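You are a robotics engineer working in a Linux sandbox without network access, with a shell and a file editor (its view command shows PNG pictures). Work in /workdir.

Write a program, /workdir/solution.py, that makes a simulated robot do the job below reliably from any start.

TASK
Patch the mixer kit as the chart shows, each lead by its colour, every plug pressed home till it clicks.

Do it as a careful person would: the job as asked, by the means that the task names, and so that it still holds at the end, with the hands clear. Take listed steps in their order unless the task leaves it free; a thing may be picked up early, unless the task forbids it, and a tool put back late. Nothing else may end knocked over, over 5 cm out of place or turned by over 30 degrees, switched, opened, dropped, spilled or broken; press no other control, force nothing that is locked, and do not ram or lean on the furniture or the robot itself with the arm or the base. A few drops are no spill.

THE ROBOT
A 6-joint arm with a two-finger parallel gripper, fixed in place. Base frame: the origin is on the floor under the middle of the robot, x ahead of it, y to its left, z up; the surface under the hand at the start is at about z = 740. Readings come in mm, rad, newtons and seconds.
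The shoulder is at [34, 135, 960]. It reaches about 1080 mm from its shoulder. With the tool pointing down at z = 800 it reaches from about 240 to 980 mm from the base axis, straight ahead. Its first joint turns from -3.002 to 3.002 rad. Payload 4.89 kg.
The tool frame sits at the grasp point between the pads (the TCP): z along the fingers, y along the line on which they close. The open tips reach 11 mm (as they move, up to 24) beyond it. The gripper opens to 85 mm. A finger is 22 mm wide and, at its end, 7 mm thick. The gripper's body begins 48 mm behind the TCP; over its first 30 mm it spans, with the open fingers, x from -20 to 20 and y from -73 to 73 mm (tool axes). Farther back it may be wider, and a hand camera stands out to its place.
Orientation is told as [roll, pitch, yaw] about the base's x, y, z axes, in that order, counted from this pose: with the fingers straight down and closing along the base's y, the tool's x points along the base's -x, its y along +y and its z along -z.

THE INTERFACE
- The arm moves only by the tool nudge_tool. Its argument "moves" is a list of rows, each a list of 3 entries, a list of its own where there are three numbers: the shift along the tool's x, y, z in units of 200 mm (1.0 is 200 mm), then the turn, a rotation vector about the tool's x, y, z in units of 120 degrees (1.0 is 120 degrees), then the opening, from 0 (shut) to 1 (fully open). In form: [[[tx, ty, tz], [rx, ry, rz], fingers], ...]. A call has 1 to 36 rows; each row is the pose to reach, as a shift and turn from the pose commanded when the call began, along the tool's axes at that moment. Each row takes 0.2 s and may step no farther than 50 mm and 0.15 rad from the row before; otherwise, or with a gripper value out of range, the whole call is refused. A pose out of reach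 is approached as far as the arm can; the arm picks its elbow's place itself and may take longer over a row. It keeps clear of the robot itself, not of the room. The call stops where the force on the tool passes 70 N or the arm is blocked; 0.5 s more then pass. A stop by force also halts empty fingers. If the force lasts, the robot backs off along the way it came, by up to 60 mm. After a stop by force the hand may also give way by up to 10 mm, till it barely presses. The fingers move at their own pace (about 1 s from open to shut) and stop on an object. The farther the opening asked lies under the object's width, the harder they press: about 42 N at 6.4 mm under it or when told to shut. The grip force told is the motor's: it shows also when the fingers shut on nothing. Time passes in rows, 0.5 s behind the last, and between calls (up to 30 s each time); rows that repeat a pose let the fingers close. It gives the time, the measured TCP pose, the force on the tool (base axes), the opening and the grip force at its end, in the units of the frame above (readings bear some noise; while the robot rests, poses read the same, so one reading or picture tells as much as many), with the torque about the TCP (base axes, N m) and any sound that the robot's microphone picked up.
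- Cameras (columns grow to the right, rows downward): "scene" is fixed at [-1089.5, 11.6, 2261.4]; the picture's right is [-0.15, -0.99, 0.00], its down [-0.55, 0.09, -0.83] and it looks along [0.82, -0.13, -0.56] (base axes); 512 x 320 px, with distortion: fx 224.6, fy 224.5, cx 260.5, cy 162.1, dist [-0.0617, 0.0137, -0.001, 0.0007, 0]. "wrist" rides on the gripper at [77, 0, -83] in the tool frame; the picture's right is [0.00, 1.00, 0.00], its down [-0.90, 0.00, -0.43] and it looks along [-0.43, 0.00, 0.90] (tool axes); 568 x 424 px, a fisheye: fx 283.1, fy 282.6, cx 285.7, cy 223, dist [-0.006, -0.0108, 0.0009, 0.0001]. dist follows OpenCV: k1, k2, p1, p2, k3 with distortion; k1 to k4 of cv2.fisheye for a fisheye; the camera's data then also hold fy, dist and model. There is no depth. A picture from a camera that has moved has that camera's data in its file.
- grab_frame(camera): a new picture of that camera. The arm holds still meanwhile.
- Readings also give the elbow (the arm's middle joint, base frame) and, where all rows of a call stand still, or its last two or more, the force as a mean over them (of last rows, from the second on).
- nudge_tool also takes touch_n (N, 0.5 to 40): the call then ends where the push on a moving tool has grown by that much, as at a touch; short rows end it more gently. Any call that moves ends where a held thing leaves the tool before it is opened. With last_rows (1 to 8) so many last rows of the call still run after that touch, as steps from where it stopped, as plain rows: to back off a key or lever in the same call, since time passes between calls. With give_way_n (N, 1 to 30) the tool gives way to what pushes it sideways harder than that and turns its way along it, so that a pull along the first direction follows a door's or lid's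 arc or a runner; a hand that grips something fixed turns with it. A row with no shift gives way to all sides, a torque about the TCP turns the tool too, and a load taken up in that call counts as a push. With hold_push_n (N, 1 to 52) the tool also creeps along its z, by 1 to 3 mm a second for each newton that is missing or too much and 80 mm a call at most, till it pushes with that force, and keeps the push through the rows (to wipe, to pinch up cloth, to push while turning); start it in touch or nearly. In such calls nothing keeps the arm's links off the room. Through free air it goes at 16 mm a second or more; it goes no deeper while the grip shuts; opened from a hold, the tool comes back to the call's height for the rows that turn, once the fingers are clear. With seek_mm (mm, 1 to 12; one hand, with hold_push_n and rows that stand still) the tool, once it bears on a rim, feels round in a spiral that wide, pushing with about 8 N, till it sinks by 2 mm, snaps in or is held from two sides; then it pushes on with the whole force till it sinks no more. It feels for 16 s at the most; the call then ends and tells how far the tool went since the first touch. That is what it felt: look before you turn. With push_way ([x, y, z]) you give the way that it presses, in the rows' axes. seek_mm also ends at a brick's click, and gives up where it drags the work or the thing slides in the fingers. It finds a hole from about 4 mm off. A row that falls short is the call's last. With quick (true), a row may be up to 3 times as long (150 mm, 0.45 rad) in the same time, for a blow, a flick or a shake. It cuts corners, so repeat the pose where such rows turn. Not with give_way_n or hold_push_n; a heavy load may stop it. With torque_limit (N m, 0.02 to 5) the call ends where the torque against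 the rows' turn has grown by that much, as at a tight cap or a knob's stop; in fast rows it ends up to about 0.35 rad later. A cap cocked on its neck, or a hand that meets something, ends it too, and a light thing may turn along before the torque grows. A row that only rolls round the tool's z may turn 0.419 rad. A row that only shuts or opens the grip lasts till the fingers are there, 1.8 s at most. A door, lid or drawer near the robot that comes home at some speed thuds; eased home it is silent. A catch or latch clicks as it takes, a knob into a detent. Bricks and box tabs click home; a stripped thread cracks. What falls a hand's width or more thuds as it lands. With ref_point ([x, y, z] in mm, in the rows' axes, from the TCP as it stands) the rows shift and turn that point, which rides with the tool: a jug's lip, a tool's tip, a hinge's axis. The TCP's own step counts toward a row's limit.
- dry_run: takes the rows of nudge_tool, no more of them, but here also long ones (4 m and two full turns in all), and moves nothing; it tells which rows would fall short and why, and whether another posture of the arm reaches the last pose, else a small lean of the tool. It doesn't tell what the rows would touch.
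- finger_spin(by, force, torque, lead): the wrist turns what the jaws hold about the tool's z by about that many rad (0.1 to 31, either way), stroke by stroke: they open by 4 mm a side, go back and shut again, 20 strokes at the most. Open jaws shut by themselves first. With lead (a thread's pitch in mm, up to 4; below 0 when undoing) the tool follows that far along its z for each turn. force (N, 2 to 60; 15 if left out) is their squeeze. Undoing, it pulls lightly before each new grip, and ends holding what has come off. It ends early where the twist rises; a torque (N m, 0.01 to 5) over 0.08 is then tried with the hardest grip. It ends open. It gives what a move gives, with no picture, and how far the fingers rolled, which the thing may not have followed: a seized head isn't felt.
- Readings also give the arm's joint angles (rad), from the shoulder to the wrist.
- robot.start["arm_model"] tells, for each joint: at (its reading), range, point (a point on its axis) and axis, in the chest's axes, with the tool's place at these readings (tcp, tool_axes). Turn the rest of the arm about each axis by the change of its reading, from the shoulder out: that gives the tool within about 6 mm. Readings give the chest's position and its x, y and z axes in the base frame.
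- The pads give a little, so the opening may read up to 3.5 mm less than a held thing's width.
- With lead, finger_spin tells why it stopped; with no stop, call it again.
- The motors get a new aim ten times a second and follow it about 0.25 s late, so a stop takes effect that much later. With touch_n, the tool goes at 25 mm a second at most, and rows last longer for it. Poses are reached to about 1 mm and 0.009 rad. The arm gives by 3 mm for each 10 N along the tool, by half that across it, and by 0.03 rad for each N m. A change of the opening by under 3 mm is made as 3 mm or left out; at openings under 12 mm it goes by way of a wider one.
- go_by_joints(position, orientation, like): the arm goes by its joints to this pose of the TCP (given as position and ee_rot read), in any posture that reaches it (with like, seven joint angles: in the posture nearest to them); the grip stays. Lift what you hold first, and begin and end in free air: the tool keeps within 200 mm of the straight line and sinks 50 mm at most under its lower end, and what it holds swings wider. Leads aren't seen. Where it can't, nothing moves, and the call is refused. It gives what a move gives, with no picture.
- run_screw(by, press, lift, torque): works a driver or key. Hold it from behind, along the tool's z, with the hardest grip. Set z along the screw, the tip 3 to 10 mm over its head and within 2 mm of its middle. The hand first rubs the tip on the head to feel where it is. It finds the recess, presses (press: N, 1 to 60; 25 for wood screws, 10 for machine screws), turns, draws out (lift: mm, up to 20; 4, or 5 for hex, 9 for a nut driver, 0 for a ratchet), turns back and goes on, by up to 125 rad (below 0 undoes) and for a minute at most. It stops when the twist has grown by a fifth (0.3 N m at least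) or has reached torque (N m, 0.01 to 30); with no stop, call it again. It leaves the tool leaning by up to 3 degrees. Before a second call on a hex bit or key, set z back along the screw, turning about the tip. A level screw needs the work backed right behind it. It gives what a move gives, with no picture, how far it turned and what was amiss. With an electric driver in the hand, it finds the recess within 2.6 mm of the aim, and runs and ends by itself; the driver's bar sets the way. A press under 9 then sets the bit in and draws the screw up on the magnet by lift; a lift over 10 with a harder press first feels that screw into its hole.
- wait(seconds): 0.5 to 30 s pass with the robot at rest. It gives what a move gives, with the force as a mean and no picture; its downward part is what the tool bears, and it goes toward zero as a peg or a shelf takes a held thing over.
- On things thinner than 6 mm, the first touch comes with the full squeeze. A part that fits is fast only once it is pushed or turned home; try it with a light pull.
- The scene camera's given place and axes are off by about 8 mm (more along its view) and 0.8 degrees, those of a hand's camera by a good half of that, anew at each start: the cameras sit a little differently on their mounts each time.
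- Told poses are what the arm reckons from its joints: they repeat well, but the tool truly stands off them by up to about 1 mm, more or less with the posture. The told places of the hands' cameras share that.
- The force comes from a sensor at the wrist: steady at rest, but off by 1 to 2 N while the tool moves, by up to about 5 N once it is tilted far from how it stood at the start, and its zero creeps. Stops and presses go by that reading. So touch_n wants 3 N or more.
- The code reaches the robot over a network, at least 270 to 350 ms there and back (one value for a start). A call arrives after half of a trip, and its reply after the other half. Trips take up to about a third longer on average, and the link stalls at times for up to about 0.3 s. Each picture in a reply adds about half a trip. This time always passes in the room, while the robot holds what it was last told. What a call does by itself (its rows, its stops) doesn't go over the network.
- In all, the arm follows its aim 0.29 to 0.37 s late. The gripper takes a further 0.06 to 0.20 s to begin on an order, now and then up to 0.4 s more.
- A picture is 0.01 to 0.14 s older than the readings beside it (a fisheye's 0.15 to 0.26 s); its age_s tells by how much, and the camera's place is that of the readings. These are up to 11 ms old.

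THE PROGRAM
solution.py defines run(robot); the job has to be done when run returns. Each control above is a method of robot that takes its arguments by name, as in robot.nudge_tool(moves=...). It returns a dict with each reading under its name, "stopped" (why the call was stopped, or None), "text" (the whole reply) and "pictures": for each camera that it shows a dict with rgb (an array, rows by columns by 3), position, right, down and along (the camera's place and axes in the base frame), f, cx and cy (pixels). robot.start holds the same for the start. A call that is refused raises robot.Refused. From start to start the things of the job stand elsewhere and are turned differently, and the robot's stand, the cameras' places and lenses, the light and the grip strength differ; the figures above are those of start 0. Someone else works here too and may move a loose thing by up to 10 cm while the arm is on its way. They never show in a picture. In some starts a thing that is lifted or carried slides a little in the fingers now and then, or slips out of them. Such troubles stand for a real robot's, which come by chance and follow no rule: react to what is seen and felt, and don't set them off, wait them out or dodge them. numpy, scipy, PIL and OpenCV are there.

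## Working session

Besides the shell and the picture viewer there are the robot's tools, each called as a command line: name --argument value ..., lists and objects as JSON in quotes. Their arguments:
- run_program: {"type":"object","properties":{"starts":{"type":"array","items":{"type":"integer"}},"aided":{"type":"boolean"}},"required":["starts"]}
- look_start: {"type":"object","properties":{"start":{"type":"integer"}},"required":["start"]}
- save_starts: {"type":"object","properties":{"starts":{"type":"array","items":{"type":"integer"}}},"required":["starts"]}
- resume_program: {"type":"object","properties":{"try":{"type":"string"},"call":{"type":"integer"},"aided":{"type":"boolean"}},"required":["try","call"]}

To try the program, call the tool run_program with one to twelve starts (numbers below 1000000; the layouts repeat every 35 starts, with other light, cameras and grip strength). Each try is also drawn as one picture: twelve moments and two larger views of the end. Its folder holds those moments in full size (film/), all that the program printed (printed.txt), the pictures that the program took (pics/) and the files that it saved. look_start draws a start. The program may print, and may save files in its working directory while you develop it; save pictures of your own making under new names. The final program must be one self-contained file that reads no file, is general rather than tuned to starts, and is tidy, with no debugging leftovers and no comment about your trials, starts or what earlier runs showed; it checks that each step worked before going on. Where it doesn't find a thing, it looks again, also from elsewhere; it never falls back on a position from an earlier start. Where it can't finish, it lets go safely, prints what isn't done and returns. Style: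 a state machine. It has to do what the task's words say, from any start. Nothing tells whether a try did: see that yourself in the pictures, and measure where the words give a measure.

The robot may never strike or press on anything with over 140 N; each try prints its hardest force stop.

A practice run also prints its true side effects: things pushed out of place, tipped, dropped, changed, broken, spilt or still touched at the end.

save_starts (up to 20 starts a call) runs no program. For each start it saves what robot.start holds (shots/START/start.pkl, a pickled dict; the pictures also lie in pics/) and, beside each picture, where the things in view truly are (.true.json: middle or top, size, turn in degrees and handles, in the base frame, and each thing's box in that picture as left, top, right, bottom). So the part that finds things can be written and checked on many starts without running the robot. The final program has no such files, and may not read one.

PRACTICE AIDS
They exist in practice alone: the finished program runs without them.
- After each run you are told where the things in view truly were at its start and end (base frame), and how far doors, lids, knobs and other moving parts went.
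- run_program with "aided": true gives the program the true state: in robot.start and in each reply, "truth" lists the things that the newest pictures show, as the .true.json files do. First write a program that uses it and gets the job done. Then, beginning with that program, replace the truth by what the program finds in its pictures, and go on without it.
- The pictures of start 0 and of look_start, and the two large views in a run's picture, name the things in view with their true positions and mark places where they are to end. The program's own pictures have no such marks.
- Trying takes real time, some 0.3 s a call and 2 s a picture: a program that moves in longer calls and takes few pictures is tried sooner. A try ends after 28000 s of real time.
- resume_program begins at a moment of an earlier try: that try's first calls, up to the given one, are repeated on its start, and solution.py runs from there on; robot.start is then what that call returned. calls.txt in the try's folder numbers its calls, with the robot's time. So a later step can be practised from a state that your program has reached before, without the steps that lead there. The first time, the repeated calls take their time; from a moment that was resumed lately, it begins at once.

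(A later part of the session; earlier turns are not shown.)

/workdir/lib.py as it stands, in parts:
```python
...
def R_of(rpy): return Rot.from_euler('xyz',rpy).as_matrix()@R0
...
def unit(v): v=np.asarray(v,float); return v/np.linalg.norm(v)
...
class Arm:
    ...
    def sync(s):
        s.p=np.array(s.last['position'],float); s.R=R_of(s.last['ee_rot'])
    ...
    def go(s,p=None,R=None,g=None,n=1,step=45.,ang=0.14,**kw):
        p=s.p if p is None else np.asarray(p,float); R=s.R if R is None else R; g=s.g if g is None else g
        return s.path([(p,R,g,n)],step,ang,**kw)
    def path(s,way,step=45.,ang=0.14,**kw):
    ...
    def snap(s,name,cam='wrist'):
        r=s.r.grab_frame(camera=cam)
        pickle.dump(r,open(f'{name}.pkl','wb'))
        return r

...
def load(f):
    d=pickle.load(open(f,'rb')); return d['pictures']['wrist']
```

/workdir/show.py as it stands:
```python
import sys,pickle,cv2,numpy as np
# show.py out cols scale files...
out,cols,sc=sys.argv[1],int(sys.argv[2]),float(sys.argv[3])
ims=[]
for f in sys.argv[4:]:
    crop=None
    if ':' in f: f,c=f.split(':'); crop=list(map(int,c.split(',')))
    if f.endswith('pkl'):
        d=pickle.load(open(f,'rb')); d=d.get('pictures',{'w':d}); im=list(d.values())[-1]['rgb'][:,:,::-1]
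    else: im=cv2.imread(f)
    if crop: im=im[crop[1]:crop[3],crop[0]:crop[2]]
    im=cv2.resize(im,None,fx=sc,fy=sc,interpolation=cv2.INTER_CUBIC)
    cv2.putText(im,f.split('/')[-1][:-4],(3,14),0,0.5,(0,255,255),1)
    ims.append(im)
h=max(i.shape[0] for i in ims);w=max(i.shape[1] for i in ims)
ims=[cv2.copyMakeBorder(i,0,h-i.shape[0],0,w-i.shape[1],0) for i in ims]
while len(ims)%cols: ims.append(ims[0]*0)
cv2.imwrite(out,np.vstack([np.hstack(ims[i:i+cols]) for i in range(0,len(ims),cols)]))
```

View /workdir/v/a.png

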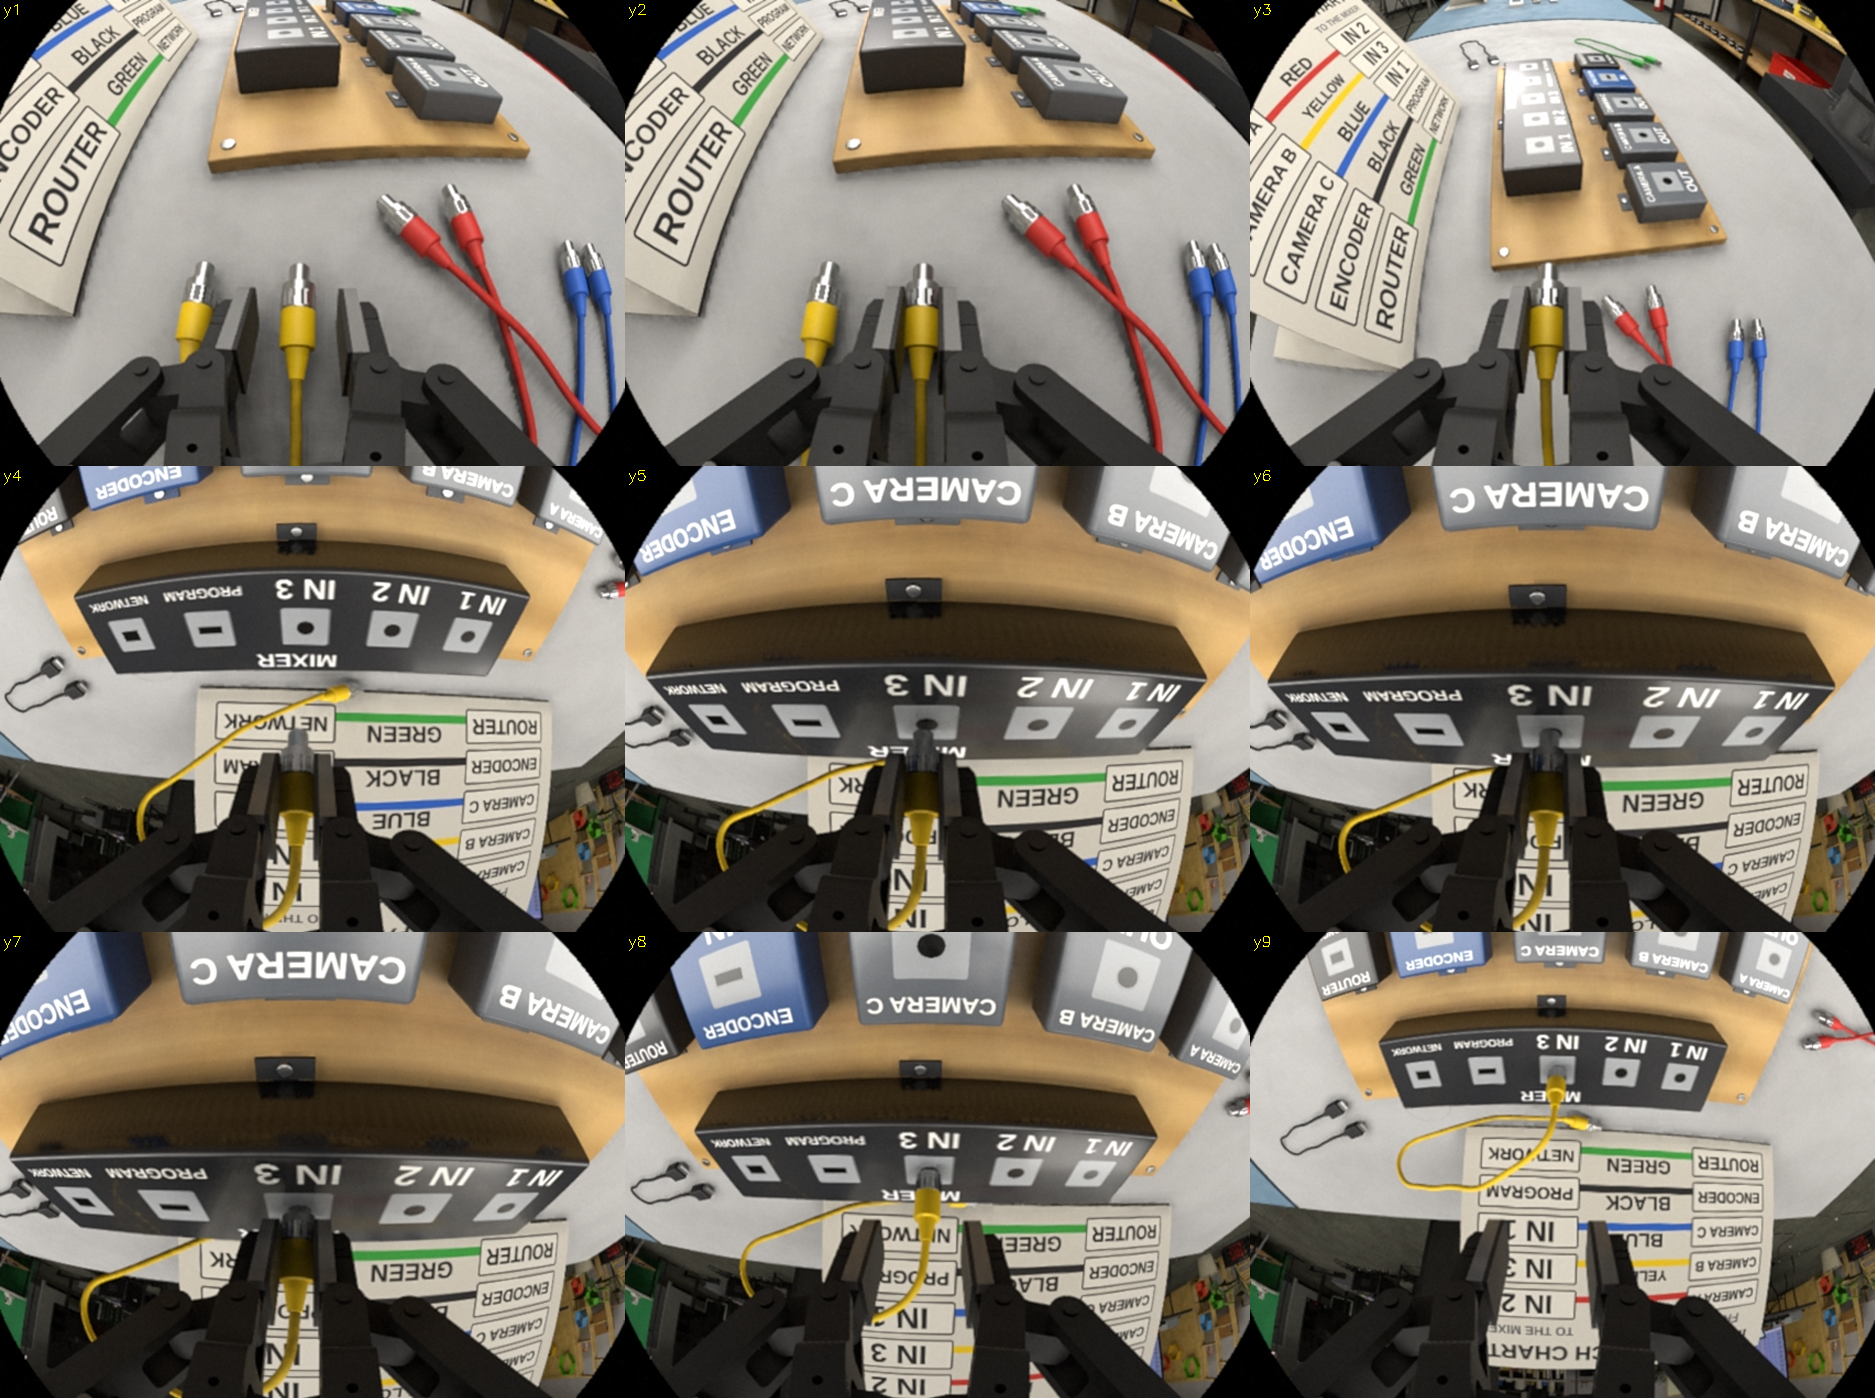

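View /workdir/runs/005_start31/film.png

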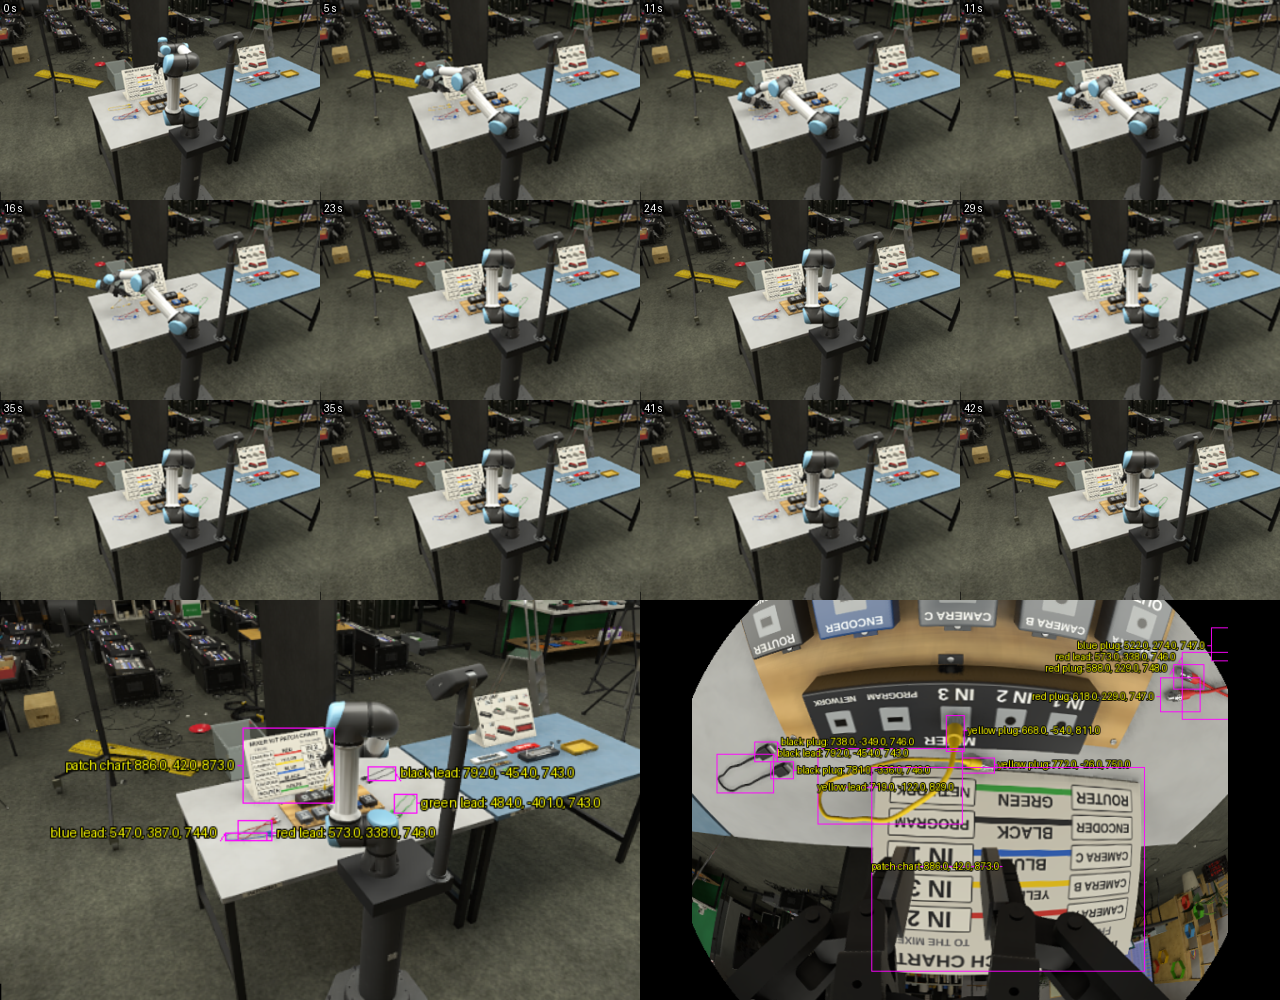

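```bash
cd /workdir; cat runs/005_start31/calls.txt | sed -n 12,24p; cat >> lib.py <<'E'
def brief(r): return ' | '.join(l for l in r['text'].split('\n') if not l.startswith(('chest','elbow','joint')))
def toolR(d,n,a):
    z=math.sin(a)*d-math.cos(a)*n; x=math.cos(a)*d+math.sin(a)*n
    return np.c_[x,np.cross(z,x),z]
K=np.array([-11.,0,24])
E
cat > solution.py <<'E'
import sys,os,time
sys.path.insert(0,'/workdir')
from lib import *
def run(robot):
    a=Arm(robot); a.g=0
    tipT=np.array([6.7,-0.1,43.8])
    def tip(r): return np.round(np.array(r['position'])+R_of(r['ee_rot'])@tipT,1)
    print(brief(robot.start))
    r=a.go(a.p+[2,-1.5,-2]); print(brief(r),tip(r))
    t=time.time()
    r=a.go(n=4,hold_push_n=20,seek_mm=5,push_way=list(a.R.T@-Z)); print(brief(r),tip(r),time.time()-t,list(r))
    for f in (26,32,38,44):
        r=a.go(n=8,hold_push_n=f,push_way=list(a.R.T@-Z)); print(brief(r),tip(r))
    a.snap('a')
    r=a.go(g=32); print('open',brief(r))
    r=a.go(a.p-a.R[:,2]*60); r=a.snap('b'); print([t for t in r.get('truth') if 'yellow' in t['name']])
E
```

```text
12 16.8 s grab_frame
13 21.0 s nudge_tool
14 21.3 s grab_frame
15 22.9 s nudge_tool
16 23.2 s grab_frame
17 23.7 s grab_frame
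18 25.6 s nudge_tool
19 26.1 s grab_frame
20 27.6 s nudge_tool
21 29.1 s nudge_tool
22 30.4 s nudge_tool
23 31.9 s nudge_tool
24 33.3 s nudge_tool
```

resume_program --try "runs/005_start31" --call 15 --aided true

```text
start 31: the program ran to its end; ended at 48 s after 10 calls; force stops 0; side effects: none; picture: runs/006_start31/film.png
truly, at the start (base frame, mm): red lead middle [573.0, 338.0, 746.0]; red plug middle [588.0, 229.0, 748.0], turned -1.0 degrees; red plug middle [618.0, 229.0, 747.0], turned 27.0 degrees; yellow lead middle [720.0, 379.0, 743.0]; yellow plug middle [681.0, 266.0, 747.0], turned 172.0 degrees; yellow plug middle [724.0, 260.0, 747.0], turned 171.0 degrees; blue lead middle [547.0, 387.0, 744.0]; blue plug middle [497.0, 279.0, 747.0], turned 164.0 degrees; blue plug middle [522.0, 274.0, 747.0], turned 159.0 degrees; black lead middle [792.0, -454.0, 743.0]; black plug middle [738.0, -349.0, 746.0], turned 16.0 degrees; black plug middle [781.0, -336.0, 746.0], turned 16.0 degrees; green lead middle [484.0, -401.0, 743.0]; green plug middle [400.0, -315.0, 746.0], turned 34.0 degrees; green plug middle [436.0, -290.0, 746.0], turned 34.0 degrees; patch chart middle [886.0, 42.0, 873.0], turned -92.0 degrees
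truly, at the end (base frame, mm): red lead middle [573.0, 338.0, 746.0]; red plug middle [588.0, 229.0, 748.0], turned -1.0 degrees; red plug middle [618.0, 229.0, 747.0], turned 27.0 degrees; yellow lead middle [718.0, -121.0, 828.0]; yellow plug middle [668.0, -54.0, 807.0], turned 93.0 degrees; blue lead middle [547.0, 387.0, 744.0]; black lead middle [792.0, -454.0, 743.0]; black plug middle [738.0, -349.0, 746.0], turned 16.0 degrees; black plug middle [781.0, -336.0, 746.0], turned 16.0 degrees; green lead middle [484.0, -401.0, 743.0]; patch chart middle [886.0, 42.0, 873.0], turned -92.0 degrees
, -0.04, 0.0] | finger_gap: 14.4 | grasp_force: 29.2
time: 24.1 | position: [654.8, -57.4, 835.8] | ee_rot: [0.004, -0.522, 0.0] | wrist_force: [-1.1, 0.8, 0.6] | ft_torque: [-0.1, -0.05, -0.03] | finger_gap: 14.4 | grasp_force: 29.5 [670.8 -57.3 794.5]
time: 32.1 | position: [652.3, -54.5, 826.7] | ee_rot: [0.011, -0.56, -0.003] | wrist_force: [-1.4, 1.4, 2.2] | mean force: [-2.03, 1.35, 8.26] | ft_torque: [-0.15, -0.13, -0.05] | finger_gap: 14.4 | grasp_force: 29.2 | the tool went since the first touch: [-3.0, 3.5, -6.4] | stopped in row 4: it sank and bears again, or is held from two sides; the commanded pose is now the measured one [669.9 -54.2 786. ] 16.432501316070557 ['stopped', 'text', 'time', 'position', 'ee_rot', 'wrist_force', 'mean force', 'ft_torque', 'finger_gap', 'grasp_force', 'joint angles', 'elbow', "joints allow a turn about the tool's z of", 'the tool went since the first touch', 'chest position', 'chest axes', 'stopped in row 4', 'truth', 'pictures']
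time: 34.7 | position: [652.1, -54.4, 821.7] | ee_rot: [0.009, -0.574, 0.0] | wrist_force: [-3.8, 3.1, 22.8] | mean force: [-4.11, 2.87, 18.92] | ft_torque: [-0.07, -0.25, -0.03] | finger_gap: 14.4 | grasp_force: 29.9 | heard: snap [670.3 -54.1 781.3]
time: 37.3 | position: [652.0, -54.3, 821.5] | ee_rot: [0.005, -0.585, 0.002] | wrist_force: [-5.4, 4.2, 31.2] | mean force: [-5.21, 4.04, 30.45] | ft_torque: [-0.12, -0.43, -0.04] | finger_gap: 14.4 | grasp_force: 29.4 [670.6 -54.1 781.3]
time: 39.9 | position: [652.2, -54.4, 818.4] | ee_rot: [0.002, -0.582, 0.005] | wrist_force: [-4.9, 4.8, 32.8] | mean force: [-5.4, 4.5, 35.96] | ft_torque: [-0.29, -0.35, -0.04] | finger_gap: 14.4 | grasp_force: 30.1 [670.7 -54.3 778.1]
time: 42.5 | position: [652.1, -54.4, 818.3] | ee_rot: [0.002, -0.586, 0.007] | wrist_force: [-6.0, 5.3, 43.0] | mean force: [-5.98, 5.0, 42.43] | ft_torque: [-0.26, -0.31, -0.04] | finger_gap: 14.4 | grasp_force: 29.9 [670.7 -54.3 778.1]
open time: 45.5 | position: [652.2, -54.4, 818.3] | ee_rot: [0.002, -0.583, 0.007] | wrist_force: [-0.7, 1.2, 0.6] | mean force: [-0.76, 1.41, 0.87] | ft_torque: [-0.17, -0.03, -0.09] | finger_gap: 31.8 | grasp_force: 0.0
[{'name': 'yellow lead', 'centre': [718.0, -121.0, 828.0], 'corners': [[723.0, -198.0, 845.0], [761.0, -46.0, 753.0], [668.0, -54.0, 830.0], [722.0, -198.0, 840.0]], 'top_z': 878.0}, {'name': 'yellow plug', 'centre': [668.0, -54.0, 807.0], 'size': [14.0, 14.0, 50.0], 'yaw': 93.0, 'tilt': 0, 'foot_top_z': [782.0, 832.0]}]
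```

```bash
cd /workdir
cat > solution.py <<'E'
import sys,os,time
sys.path.insert(0,'/workdir')
from lib import *
def run(robot):
    a=Arm(robot)
    def tr(r,name): return [(t['centre'],t.get('yaw'),t.get('tilt')) for t in r['truth'] if t['name']==name+' plug']
    def do(tag,c,yaw,nose,sock,h,err=(0,0)):
        A=np.radians(60)
        d=np.array([np.cos(np.radians(yaw+90)),np.sin(np.radians(yaw+90)),0])
        L=40+nose
        tip=np.array(c,float)+d*L/2
        R=toolR(d,Z,A)
        k=tip-d*(nose+16); k[2]=741
        p=k-R@K
        r=a.go(np.r_[a.p[:2],950]);
        r=a.go(np.r_[p[:2],930],R,36); print('above',brief(r),r['joint angles'])
        r=a.go(p+[0,0,5]); 
        r=a.go(p+[0,0,-4],n=5,touch_n=4); print('touch',r['position'],r['stopped'],p)
        r=a.go(np.r_[p[:2],r['position'][2]+1.5]); a.snap(tag[0]+'1')
        r=a.go(g=0); print('grip',brief(r))
        tipT=a.R.T@(tip-a.p); print('tipT',tipT)
        def tp(r): return np.round(np.array(r['position'])+R_of(r['ee_rot'])@tipT,1)
        r=a.go(a.p+[0,0,80]); a.snap(tag[0]+'3')
        R2=toolR(-Z,np.array(h,float),A)
        s=np.array(sock)+np.r_[err,0]
        r=a.go(s+[0,0,70]-R2@tipT,R2); print('over',brief(r),r['joint angles']); a.snap(tag[0]+'4')
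        r=a.go(s+[0,0,3]-R2@tipT,R2); r=a.snap(tag[0]+'5')
        r=a.go(n=4,hold_push_n=12,seek_mm=5,push_way=list(a.R.T@-Z)); print(brief(r),tp(r))
        for f in (14,18,22,26,30,34,38):
            if 'heard' in r['text']: break
            r=a.go(n=8,hold_push_n=f,push_way=list(a.R.T@-Z)); print(f,brief(r),tp(r))
        a.snap(tag[0]+'7')
        r=a.go(g=34)
        r=a.go(a.p-a.R[:,2]*60)
        r=a.go(a.p+[0,0,120]); r=a.snap(tag[0]+'9'); print(tr(r,tag))
    do('green',(436,-290,746),34,13,(544.5,-226.3,779),(1,0,0))
    do('black',(738,-349,746),16,9,(544.5,-140.8,779),(1,0,0),err=(1.5,1.5))
    a.go(np.r_[a.p[:2],1000],g=14)
    e=np.array([0.6,-0.8,0])
    def probe(ang):
        # ang: direction of 'down' in the tool xz plane, from +z toward +x
        t=np.radians(ang); z=-math.cos(t)*Z+abs(math.sin(t))*e; x=-math.sin(t)*Z-np.sign(t)*math.cos(t)*e
        return np.c_[x,np.cross(z,x),z]
    for ang in (-60,-70,-80,-90,0.01,40,50,60,75,90):
        R=probe(ang) if abs(ang)>1 else R_of([0,0,0])
        r=a.go(np.r_[400,30,900],R)
        r=a.go(np.r_[400,30,800 if ang<45 else 870])
        r=a.go(np.r_[400,30,745],touch_n=5,step=15); print(ang,round(r['position'][2]-740,1),r['ft_torque'],r['wrist_force'],r['joint angles'],r['stopped'][:30] if r['stopped'] else None)
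        r=a.go(np.r_[400,30,900])
E
```

```text
(no output)
```

run_program --starts '[31]' --aided true

```text
start 31: the program ran to its end; ended at 193 s after 87 calls; force stops 1, the hardest at 70 N; side effects: none; picture: runs/007_start31/film.png
truly, at the start (base frame, mm): red lead middle [573.0, 338.0, 746.0]; red plug middle [588.0, 229.0, 748.0], turned -1.0 degrees; red plug middle [618.0, 229.0, 747.0], turned 27.0 degrees; yellow lead middle [720.0, 379.0, 743.0]; yellow plug middle [681.0, 266.0, 747.0], turned 172.0 degrees; yellow plug middle [724.0, 260.0, 747.0], turned 171.0 degrees; blue lead middle [547.0, 387.0, 744.0]; blue plug middle [497.0, 279.0, 747.0], turned 164.0 degrees; blue plug middle [522.0, 274.0, 747.0], turned 159.0 degrees; black lead middle [792.0, -454.0, 743.0]; black plug middle [738.0, -349.0, 746.0], turned 16.0 degrees; black plug middle [781.0, -336.0, 746.0], turned 16.0 degrees; green lead middle [484.0, -401.0, 743.0]; green plug middle [400.0, -315.0, 746.0], turned 34.0 degrees; green plug middle [436.0, -290.0, 746.0], turned 34.0 degrees; patch chart middle [886.0, 42.0, 873.0], turned -92.0 degrees
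truly, at the end (base frame, mm): red lead middle [573.0, 338.0, 746.0]; red plug middle [588.0, 229.0, 748.0], turned -1.0 degrees; red plug middle [618.0, 229.0, 747.0], turned 27.0 degrees; yellow lead middle [720.0, 379.0, 743.0]; yellow plug middle [681.0, 266.0, 747.0], turned 172.0 degrees; yellow plug middle [724.0, 260.0, 747.0], turned 171.0 degrees; blue lead middle [547.0, 387.0, 744.0]; blue plug middle [497.0, 279.0, 747.0], turned 164.0 degrees; blue plug middle [522.0, 274.0, 747.0], turned 159.0 degrees; black lead middle [796.0, -450.0, 743.0]; black plug middle [762.0, -337.0, 746.0], turned 7.0 degrees; black plug middle [785.0, -335.0, 746.0], turned 13.0 degrees; green lead middle [538.0, -314.0, 782.0]; green plug middle [405.0, -299.0, 746.0], turned 65.0 degrees; green plug middle [545.0, -226.0, 794.0], turned -90.0 degrees; patch chart middle [886.0, 42.0, 873.0], turned -92.0 degrees
: 0.0 | stops so far: 1, the hardest at 70 N [ 531.6 -135.1  761.1]
22 time: 80.4 | position: [549.6, -139.7, 803.3] | ee_rot: [0.0, -0.558, -3.135] | wrist_force: [-3.7, 1.2, 20.7] | mean force: [-4.17, 1.36, 21.35] | ft_torque: [0.0, 0.32, -0.06] | finger_gap: 0.0 | grasp_force: 0.0 | stops so far: 1, the hardest at 70 N [ 531.6 -135.1  761. ]
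26 time: 83.0 | position: [549.7, -139.7, 803.3] | ee_rot: [0.002, -0.561, -3.134] | wrist_force: [-4.9, 1.7, 26.1] | mean force: [-4.86, 1.62, 25.41] | ft_torque: [-0.02, 0.37, -0.04] | finger_gap: 0.0 | grasp_force: 0.0 | stops so far: 1, the hardest at 70 N [ 531.5 -135.2  761. ]
30 time: 85.7 | position: [549.7, -139.7, 803.3] | ee_rot: [0.002, -0.561, -3.134] | wrist_force: [-5.6, 2.1, 29.3] | mean force: [-5.58, 1.88, 29.35] | ft_torque: [-0.04, 0.38, -0.02] | finger_gap: 0.0 | grasp_force: 0.1 | stops so far: 1, the hardest at 70 N [ 531.5 -135.2  761. ]
34 time: 88.3 | position: [549.7, -139.7, 803.3] | ee_rot: [0.002, -0.562, -3.135] | wrist_force: [-6.5, 2.3, 34.6] | mean force: [-6.31, 2.18, 33.53] | ft_torque: [0.0, 0.47, -0.06] | finger_gap: 0.0 | grasp_force: 0.0 | stops so far: 1, the hardest at 70 N [ 531.5 -135.2  761. ]
38 time: 91.0 | position: [549.7, -139.7, 803.3] | ee_rot: [0.002, -0.562, -3.136] | wrist_force: [-7.1, 2.5, 38.0] | mean force: [-7.05, 2.45, 37.53] | ft_torque: [-0.02, 0.45, -0.07] | finger_gap: 0.0 | grasp_force: 0.0 | stops so far: 1, the hardest at 70 N [ 531.5 -135.2  761. ]
[]
-60 137.2 [0.03, -0.09, 0.04] [-0.6, -0.1, -0.1] [-0.454, -0.187, 0.0, 2.498, 2.334, 1.745, 2.983] None
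-70 137.3 [-0.01, -0.05, 0.02] [-0.3, 0.3, 0.6] [-0.48, -0.255, 0.0, 2.615, 2.555, 1.712, 2.927] None
-80 137.6 [0.02, -0.19, 0.07] [-1.3, -0.1, -0.3] [-0.522, -0.295, 0.0, 2.738, 2.813, 1.653, 2.868] None
-90 152.0 [-0.05, -0.27, 0.11] [-1.9, 0.2, -0.3] [-0.539, -0.229, 0.0, 2.78, 3.093, 1.597, 2.841] None
0.01 93.2 [0.01, -0.22, 0.13] [-1.9, 0.0, 0.4] [-0.431, 0.431, 0.0, 2.267, 3.213, 1.723, 3.0] None
40 170.1 [-0.06, -0.26, 0.1] [-2.1, 0.4, 0.6] [-0.398, 0.365, 0.0, 2.021, 2.889, 1.731, 3.033] None
50 182.4 [-0.08, -0.25, 0.12] [-1.8, 0.4, -0.1] [-0.393, 0.351, 0.0, 1.941, 2.705, 1.738, 3.047] None
60 195.7 [0.04, -0.18, 0.09] [-1.2, -0.2, 0.2] [-0.391, 0.344, 0.0, 1.855, 2.525, 1.735, 3.051] None
75 225.3 [0.1, -0.21, 0.09] [-1.4, -0.7, 0.4] [-0.379, 0.328, 0.0, 1.754, 2.34, 1.744, 3.063] None
90 255.0 [-0.02, -0.14, 0.04] [-0.9, 0.0, -0.4] [-0.375, 0.309, 0.0, 1.669, 2.171, 1.738, 3.06] None
```

```bash
cd /workdir; R=runs/007_start31; cut -c1-520 $R/printed.txt | sed 's/| ft_torque: \[[^]]*\]//' | head -18;  python3 show.py v/a.png 3 1 $R/g{1,4,5,7,9}.pkl $R/b1.pkl
```

```text
above time: 5.8 | position: [446.9, -304.4, 930.0] | ee_rot: [0.0, 1.04, -0.977] | wrist_force: [1.7, 2.9, -1.1]  | finger_gap: 36.3 | grasp_force: 0.1 [-0.953, 0.684, 0.0, 1.281, 0.925, 1.55, 0.012]
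touch [445.8, -305.5, 760.8] stopped in row 5: the force on the tool changed by as much as was asked; the commanded pose now lies on the row's line, as far along as the tool got [ 445.94502753 -304.74410965  762.52627944]
grip time: 14.1 | position: [446.0, -304.6, 762.3] | ee_rot: [0.0, 1.045, -0.977] | wrist_force: [2.1, 1.9, -1.0] | mean force: [1.99, 1.87, -0.69]  | finger_gap: 14.8 | grasp_force: 29.9
tipT [8.12825930e+00 1.70221673e-02 4.64838441e+01]
over time: 20.7 | position: [561.3, -226.3, 893.3] | ee_rot: [-0.002, -0.527, -3.138] | wrist_force: [-0.2, -0.2, -0.5]  | finger_gap: 15.2 | grasp_force: 29.6 [-0.552, 0.522, 0.0, 1.531, 1.592, 1.838, 2.649]
time: 30.1 | position: [561.0, -226.8, 815.2] | ee_rot: [-0.01, -0.541, -3.14] | wrist_force: [0.9, 0.4, 0.7] | mean force: [2.05, 0.42, 6.0]  | finger_gap: 15.2 | grasp_force: 29.8 | the tool went since the first touch: [0.1, -0.5, -4.7] | stopped in row 4: it sank and bears again, or is held from two sides; the commanded pose is now the measured one [ 544.  -226.4  771.2]
14 time: 32.7 | position: [561.3, -226.7, 811.4] | ee_rot: [-0.011, -0.546, -3.14] | wrist_force: [-1.8, 1.2, 10.3] | mean force: [-1.6, 1.18, 9.91]  | finger_gap: 15.2 | grasp_force: 29.9 | heard: snap [ 544.1 -226.2  767.5]
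[([405.0, -299.0, 746.0], 65.0, 90), ([545.0, -226.0, 794.0], -90.0, 1)]
above time: 44.1 | position: [718.8, -344.5, 928.5] | ee_rot: [-0.282, 0.843, -1.735] | wrist_force: [1.7, 2.4, -0.5]  | finger_gap: 36.6 | grasp_force: 0.0 | out of reach, approached as far as the arm can: row 15 (row 15: joint 3 at its end (1 is at the shoulder); short by 7.0 mm and 0.07 rad) [-0.801, 1.314, 0.0, 0.033, 0.553, 1.148, 0.627]
touch [689.6, -375.7, 767.2] stopped in row 5: the force on the tool changed by as much as was asked; the commanded pose now lies on the row's line, as far along as the tool got [ 742.35082808 -364.17314068  762.52627944]
grip time: 51.6 | position: [732.6, -365.1, 767.6] | ee_rot: [-0.272, 0.843, -1.726] | wrist_force: [1.7, 1.7, -1.1] | mean force: [1.68, 1.44, -0.2]  | finger_gap: 0.0 | grasp_force: 23.9
tipT [ 7.12549893 -4.69559875 45.44577423]
over time: 57.5 | position: [552.3, -141.3, 859.1] | ee_rot: [0.014, -0.522, 3.131] | wrist_force: [0.1, -0.2, -0.2]  | finger_gap: 0.0 | grasp_force: 23.9 [-0.438, 0.492, 0.0, 1.674, 1.689, 1.792, 2.765]
time: 72.6 | position: [549.6, -139.7, 803.5] | ee_rot: [0.0, -0.557, -3.133] | wrist_force: [-0.6, -0.6, -0.1] | mean force: [-0.09, 0.32, 7.78]  | finger_gap: 0.0 | grasp_force: 0.0 | the tool went since the first touch: [-3.8, 1.9, -2.8] | stops so far: 1, the hardest at 70 N | stopped in row 4: it sank and bears again, or is held from two sides; the commanded pose is now the measured one [ 531.6 -135.2  761.2]
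14 time: 75.2 | position: [549.6, -139.7, 803.4] | ee_rot: [0.0, -0.557, -3.135] | wrist_force: [-2.9, 1.1, 14.1] | mean force: [-2.73, 0.94, 13.67]  | finger_gap: 0.0 | grasp_force: 0.1 | stops so far: 1, the hardest at 70 N [ 531.6 -135.1  761.1]
18 time: 77.8 | position: [549.6, -139.7, 803.4] | ee_rot: [0.0, -0.558, -3.135] | wrist_force: [-4.2, 1.1, 20.2] | mean force: [-3.51, 1.15, 17.65]  | finger_gap: 0.0 | grasp_force: 0.0 | stops so far: 1, the hardest at 70 N [ 531.6 -135.1  761.1]
22 time: 80.4 | position: [549.6, -139.7, 803.3] | ee_rot: [0.0, -0.558, -3.135] | wrist_force: [-3.7, 1.2, 20.7] | mean force: [-4.17, 1.36, 21.35]  | finger_gap: 0.0 | grasp_force: 0.0 | stops so far: 1, the hardest at 70 N [ 531.6 -135.1  761. ]
26 time: 83.0 | position: [549.7, -139.7, 803.3] | ee_rot: [0.002, -0.561, -3.134] | wrist_force: [-4.9, 1.7, 26.1] | mean force: [-4.86, 1.62, 25.41]  | finger_gap: 0.0 | grasp_force: 0.0 | stops so far: 1, the hardest at 70 N [ 531.5 -135.2  761. ]
```

View /workdir/v/a.png

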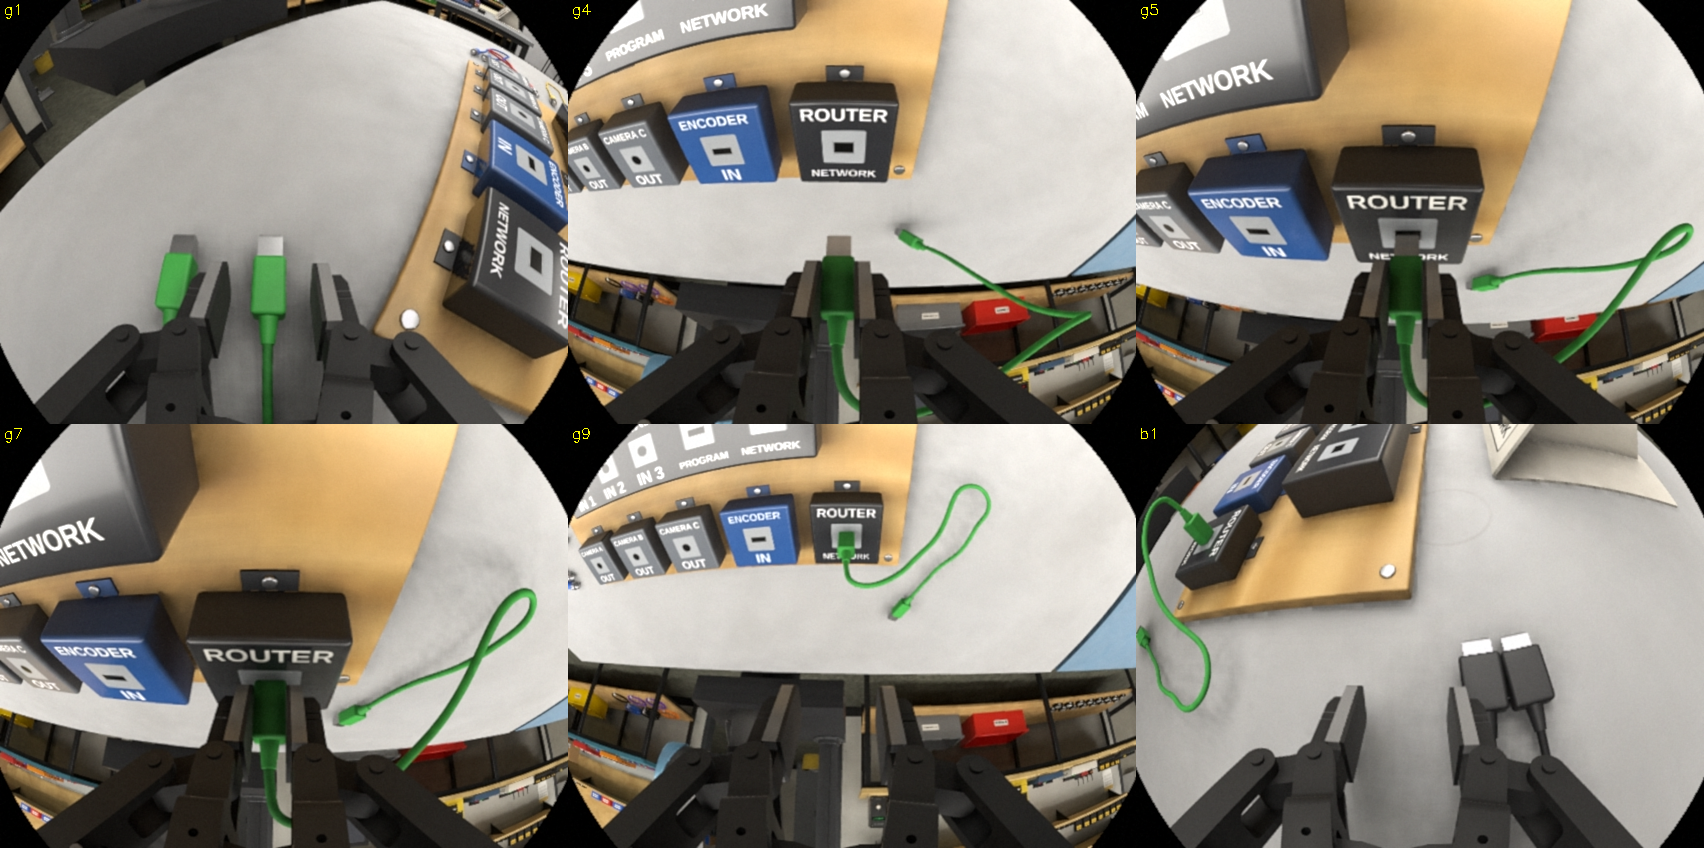

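```bash
cd /workdir
cat >> lib.py <<'E'
LIM=np.array([[-2.96,2.96],[-1.65,1.95],[0.035,2.86],[-1.15,4.76],[0,2.96],[-3.05,3.05]])
def ik(p,R):
    z=R[:,2]; W=p-242*z-np.array([60,0,960.])
    r=math.hypot(W[0],W[1])
    if r<140: return None
    q0=math.atan2(W[1],W[0])-math.asin(134/r)
    s=np.array([-math.sin(q0),math.cos(q0),0]); o=np.array([math.cos(q0),math.sin(q0),0])
    w=unit(np.cross(z,s)); W1=W-100*w
    a,b=W1@o,W1[2]; c=(a*a+b*b-425**2-392**2)/(2*425*392)
    if abs(c)>1: return None
    q3=math.acos(c); q1=math.atan2(a,b)-math.atan2(392*math.sin(q3),425+392*c)
    q4=q1+q3-math.atan2(-w[2],w@o)
    return np.array([q0,q1,q3,q4,math.acos(z@s),math.atan2(np.cross(w,-R[:,0])@z,-w@R[:,0])])
E
python3 - <<'E'
import sys; sys.path.insert(0,'/workdir')
from lib import *
np.set_printoptions(precision=3,suppress=True)
print(ik(np.array([446.9,-304.4,930.0]),R_of([0.0,1.04,-0.977])),[-0.953,0.684,1.281,0.925,1.55,0.012])
print(ik(np.array([561.3,-226.3,893.3]),R_of([-0.002,-0.527,-3.138])),[-0.552,0.522,1.531,1.592,1.838,2.649])
print(ik(np.array([718.8,-344.5,928.5]),R_of([-0.282,0.843,-1.735])),[-0.801,1.314,0.033,0.553,1.148,0.627])
import json
for s in range(35):
    T=json.load(open(f'shots/{s}/pics/000_wrist.true.json'))['things']
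    o=[]
    for t in T:
        if 'plug' in t['name']:
            c=np.array(t['centre']); y=np.radians(t['yaw']+90); d=np.array([np.cos(y),np.sin(y),0])
            best=0
            for A in range(70,0,-5):
                R=toolR(d,Z,np.radians(A)); q=ik(c-d*0-R@K-[0,0,6],R)
                if q is not None and q[2]>0.25 and q[2]<2.7: best=A;break
            o.append(f"{t['name'][:3]}{best}")
    ch=[(t['centre'],t['yaw']) for t in T if 'chart' in t['name']]
    print(s,' '.join(o),ch)
E
cat > solution.py <<'E'
import sys,os,time
sys.path.insert(0,'/workdir')
from lib import *
def run(robot):
    a=Arm(robot)
    a.go(np.r_[a.p[:2],1000],g=14)
    def probe(ang,e):
        t=np.radians(ang); z=-math.cos(t)*Z+abs(math.sin(t))*e; x=-math.sin(t)*Z-np.sign(t)*math.cos(t)*e
        return np.c_[x,np.cross(z,x),z]
    for ang in (-60,-70,-75,-80,-90,1,40,50,60,70,80,90):
        e=np.array([-0.6,0.8,0]) if ang<0 else np.array([0.6,-0.8,0])
        P=np.array([360.,-100]) if ang<0 else np.array([440.,-190])
        if ang<0: e=np.array([0.1,0.995,0]);P=np.array([400.,-20])
        if ang<-65: e=np.array([-0.3,0.954,0]);P=np.array([330.,0])
        if ang>0: e=np.array([0.2,-0.98,0]);P=np.array([410.,-150])
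        R=probe(ang,unit(e))
        print(ang,ik(np.r_[P,780],R))
        r=a.go(np.r_[P,900],R)
        r=a.go(np.r_[P,800 if ang<45 else 870])
        r=a.go(np.r_[P,745],touch_n=5,step=15); print(ang,round(r['position'][2]-740,1),brief(r))
        a.sync()
        r=a.go(np.r_[P,900])
E
```

```text
[-0.953  0.684  1.282  0.926  1.55   0.012] [-0.953, 0.684, 1.281, 0.925, 1.55, 0.012]
[-0.552  0.522  1.53   1.592  1.838  2.649] [-0.552, 0.522, 1.531, 1.592, 1.838, 2.649]
[-0.801  1.3    0.063  0.569  1.147  0.627] [-0.801, 1.314, 0.033, 0.553, 1.148, 0.627]
0 red70 red70 yel70 yel70 blu70 blu70 bla25 bla15 gre50 gre45 []
1 red70 red70 yel30 blu70 blu70 bla25 []
2 red70 blu70 []
3 red70 red70 yel70 yel45 blu70 blu70 bla70 bla70 gre55 gre40 []
4 red70 red65 yel40 yel15 blu70 blu70 bla70 bla70 []
5 red55 red45 yel50 yel30 blu70 blu70 bla65 bla55 gre70 gre70 []
6 red70 red70 yel70 yel70 blu70 blu70 bla60 bla55 gre70 gre70 []
7 red70 red70 yel70 yel70 blu70 blu70 bla35 bla30 gre70 gre70 []
8 bla70 bla65 gre70 gre70 []
9 red70 red70 yel45 yel30 blu70 blu70 bla55 bla45 []
10 red55 red45 yel55 yel15 blu70 blu70 bla45 bla0 gre70 []
11 red45 red35 yel20 yel0 blu70 blu70 bla70 bla70 gre65 gre60 []
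12 yel20 bla60 bla50 gre70 gre70 []
13 red60 red50 yel70 yel0 blu70 blu70 bla60 bla45 gre70 gre70 []
14 red70 red70 yel70 yel70 blu70 blu70 bla70 bla60 gre70 gre70 []
15 red70 red70 yel65 yel50 blu70 blu70 bla70 bla70 []
16 red70 red70 yel20 yel0 blu70 blu70 bla65 bla50 gre55 gre50 []
17 red70 red70 blu70 blu70 gre70 gre70 []
18 red30 red20 yel15 yel0 blu70 blu65 bla50 bla35 gre70 gre70 []
19 red65 red55 blu70 blu70 bla25 gre65 gre60 []
20 red70 red65 yel40 yel35 blu70 blu70 bla70 bla65 gre70 gre70 []
21 red70 red70 yel70 yel70 blu70 blu70 bla40 bla35 gre70 gre70 []
22 red55 red45 yel40 yel20 blu70 blu70 gre70 gre70 []
23 red70 red70 yel70 yel70 blu70 blu70 bla70 bla70 gre70 gre70 []
24 red70 red70 yel70 blu70 blu70 bla60 bla50 gre60 gre55 []
25 red70 red65 blu70 blu70 bla65 bla55 gre70 gre70 []
26 red70 red70 yel70 yel70 blu70 blu70 bla40 bla30 gre70 gre70 []
27 red70 red70 yel30 yel20 blu70 blu70 bla10 bla0 gre70 gre70 []
28 red70 red70 blu70 blu70 gre70 []
29 red70 red70 yel70 yel55 blu70 blu70 bla70 bla70 gre70 gre70 []
30 red70 red70 yel60 yel55 blu70 blu70 bla70 bla70 gre70 gre70 []
31 red70 red70 yel70 yel70 blu70 blu70 bla40 bla35 gre70 gre70 [([886.0, 42.0, 873.0], -92.0)]
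32 red70 red70 blu70 blu70 bla0 bla0 gre65 gre50 []
33 red70 red70 yel40 yel20 blu70 blu70 bla45 bla35 []
34 red60 red50 yel30 yel15 blu70 blu70 bla30 bla25 gre70 gre70 []
```

run_program --starts '[31]'

```text
start 31: the program ran to its end; ended at 95 s after 49 calls; force stops 0; side effects: none; picture: runs/008_start31/film.png
truly, at the start (base frame, mm): red lead middle [573.0, 338.0, 746.0]; red plug middle [588.0, 229.0, 748.0], turned -1.0 degrees; red plug middle [618.0, 229.0, 747.0], turned 27.0 degrees; yellow lead middle [720.0, 379.0, 743.0]; yellow plug middle [681.0, 266.0, 747.0], turned 172.0 degrees; yellow plug middle [724.0, 260.0, 747.0], turned 171.0 degrees; blue lead middle [547.0, 387.0, 744.0]; blue plug middle [497.0, 279.0, 747.0], turned 164.0 degrees; blue plug middle [522.0, 274.0, 747.0], turned 159.0 degrees; black lead middle [792.0, -454.0, 743.0]; black plug middle [738.0, -349.0, 746.0], turned 16.0 degrees; black plug middle [781.0, -336.0, 746.0], turned 16.0 degrees; green lead middle [484.0, -401.0, 743.0]; green plug middle [400.0, -315.0, 746.0], turned 34.0 degrees; green plug middle [436.0, -290.0, 746.0], turned 34.0 degrees; patch chart middle [886.0, 42.0, 873.0], turned -92.0 degrees
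truly, at the end (base frame, mm): red lead middle [573.0, 338.0, 746.0]; yellow lead middle [720.0, 379.0, 743.0]; blue lead middle [547.0, 387.0, 744.0]; black lead middle [792.0, -454.0, 743.0]; black plug middle [738.0, -349.0, 746.0], turned 16.0 degrees; black plug middle [781.0, -336.0, 746.0], turned 16.0 degrees; green lead middle [484.0, -401.0, 743.0]; green plug middle [400.0, -315.0, 746.0], turned 34.0 degrees; green plug middle [436.0, -290.0, 746.0], turned 34.0 degrees
281836]
40 26.0 time: 55.6 | position: [410.0, -149.3, 766.0] | ee_rot: [0.0, -0.7, -1.37] | wrist_force: [-2.5, -0.3, 1.8] | ft_torque: [0.09, -0.28, 0.26] | finger_gap: 14.4 | grasp_force: 0.0 | stopped in row 4: the force on the tool changed by as much as was asked; the commanded pose now lies on the row's line, as far along as the tool got
50 [-0.33934622  0.77877053  2.61869084  3.94767655  2.2873391   0.81953766]
50 24.2 time: 65.6 | position: [410.3, -149.9, 764.2] | ee_rot: [-0.002, -0.876, -1.37] | wrist_force: [-2.8, -0.5, 2.5] | ft_torque: [0.06, -0.29, 0.36] | finger_gap: 14.4 | grasp_force: 0.1 | stopped in row 9: the force on the tool changed by as much as was asked; the commanded pose now lies on the row's line, as far along as the tool got
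60 [-0.26462564  0.95856303  2.55872953  4.17856777  2.45546596  0.78253417]
60 32.0 time: 75.2 | position: [410.0, -150.7, 772.0] | ee_rot: [-0.006, -1.033, -1.367] | wrist_force: [-2.7, 0.3, 0.6] | ft_torque: [-0.02, -0.25, 0.34] | finger_gap: 14.4 | grasp_force: 0.0 | stopped in row 8: the force on the tool changed by as much as was asked; the commanded pose now lies on the row's line, as far along as the tool got
70 [-0.20754201  1.12521661  2.45939958  4.41409747  2.61046894  0.66823334]
70 61.7 time: 83.5 | position: [409.2, -149.6, 801.7] | ee_rot: [0.002, -1.229, -1.368] | wrist_force: [-3.7, 0.9, -0.4] | ft_torque: [-0.16, -0.24, 0.53] | finger_gap: 14.4 | grasp_force: 0.1 | the forearm leant on something, up to 32 N | stops so far: 1 | stopped in row 6: the arm was blocked (forearm on something outside); the commanded pose is now the measured one
80 [-0.17191062  1.26635318  2.31079087  4.69750893  2.73131209  0.41739686]
80 154.5 time: 89.0 | position: [409.8, -149.7, 894.5] | ee_rot: [-0.002, -1.325, -1.365] | wrist_force: [-3.1, 1.2, 0.0] | ft_torque: [-0.14, -0.16, 0.42] | finger_gap: 14.4 | grasp_force: 0.0 | out of reach, approached as far as the arm can: row 1 (row 1: the arm would meet the robot's body; short by 14.0 mm and 0.0 rad) | stops so far: 1
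90 [-1.59817427e-01  1.35924032e+00  2.12477433e+00  5.05481098e+00
  2.78045812e+00  1.62119549e-16]
90 155.6 time: 93.9 | position: [410.3, -148.6, 895.6] | ee_rot: [-0.002, -1.325, -1.365] | wrist_force: [-3.3, 0.5, 0.4] | ft_torque: [-0.02, -0.15, 0.46] | finger_gap: 14.4 | grasp_force: 0.1 | out of reach, approached as far as the arm can: row 1 (row 1: the arm would meet the robot's body; short by 13.0 mm and 0.0 rad) | stops so far: 1
```

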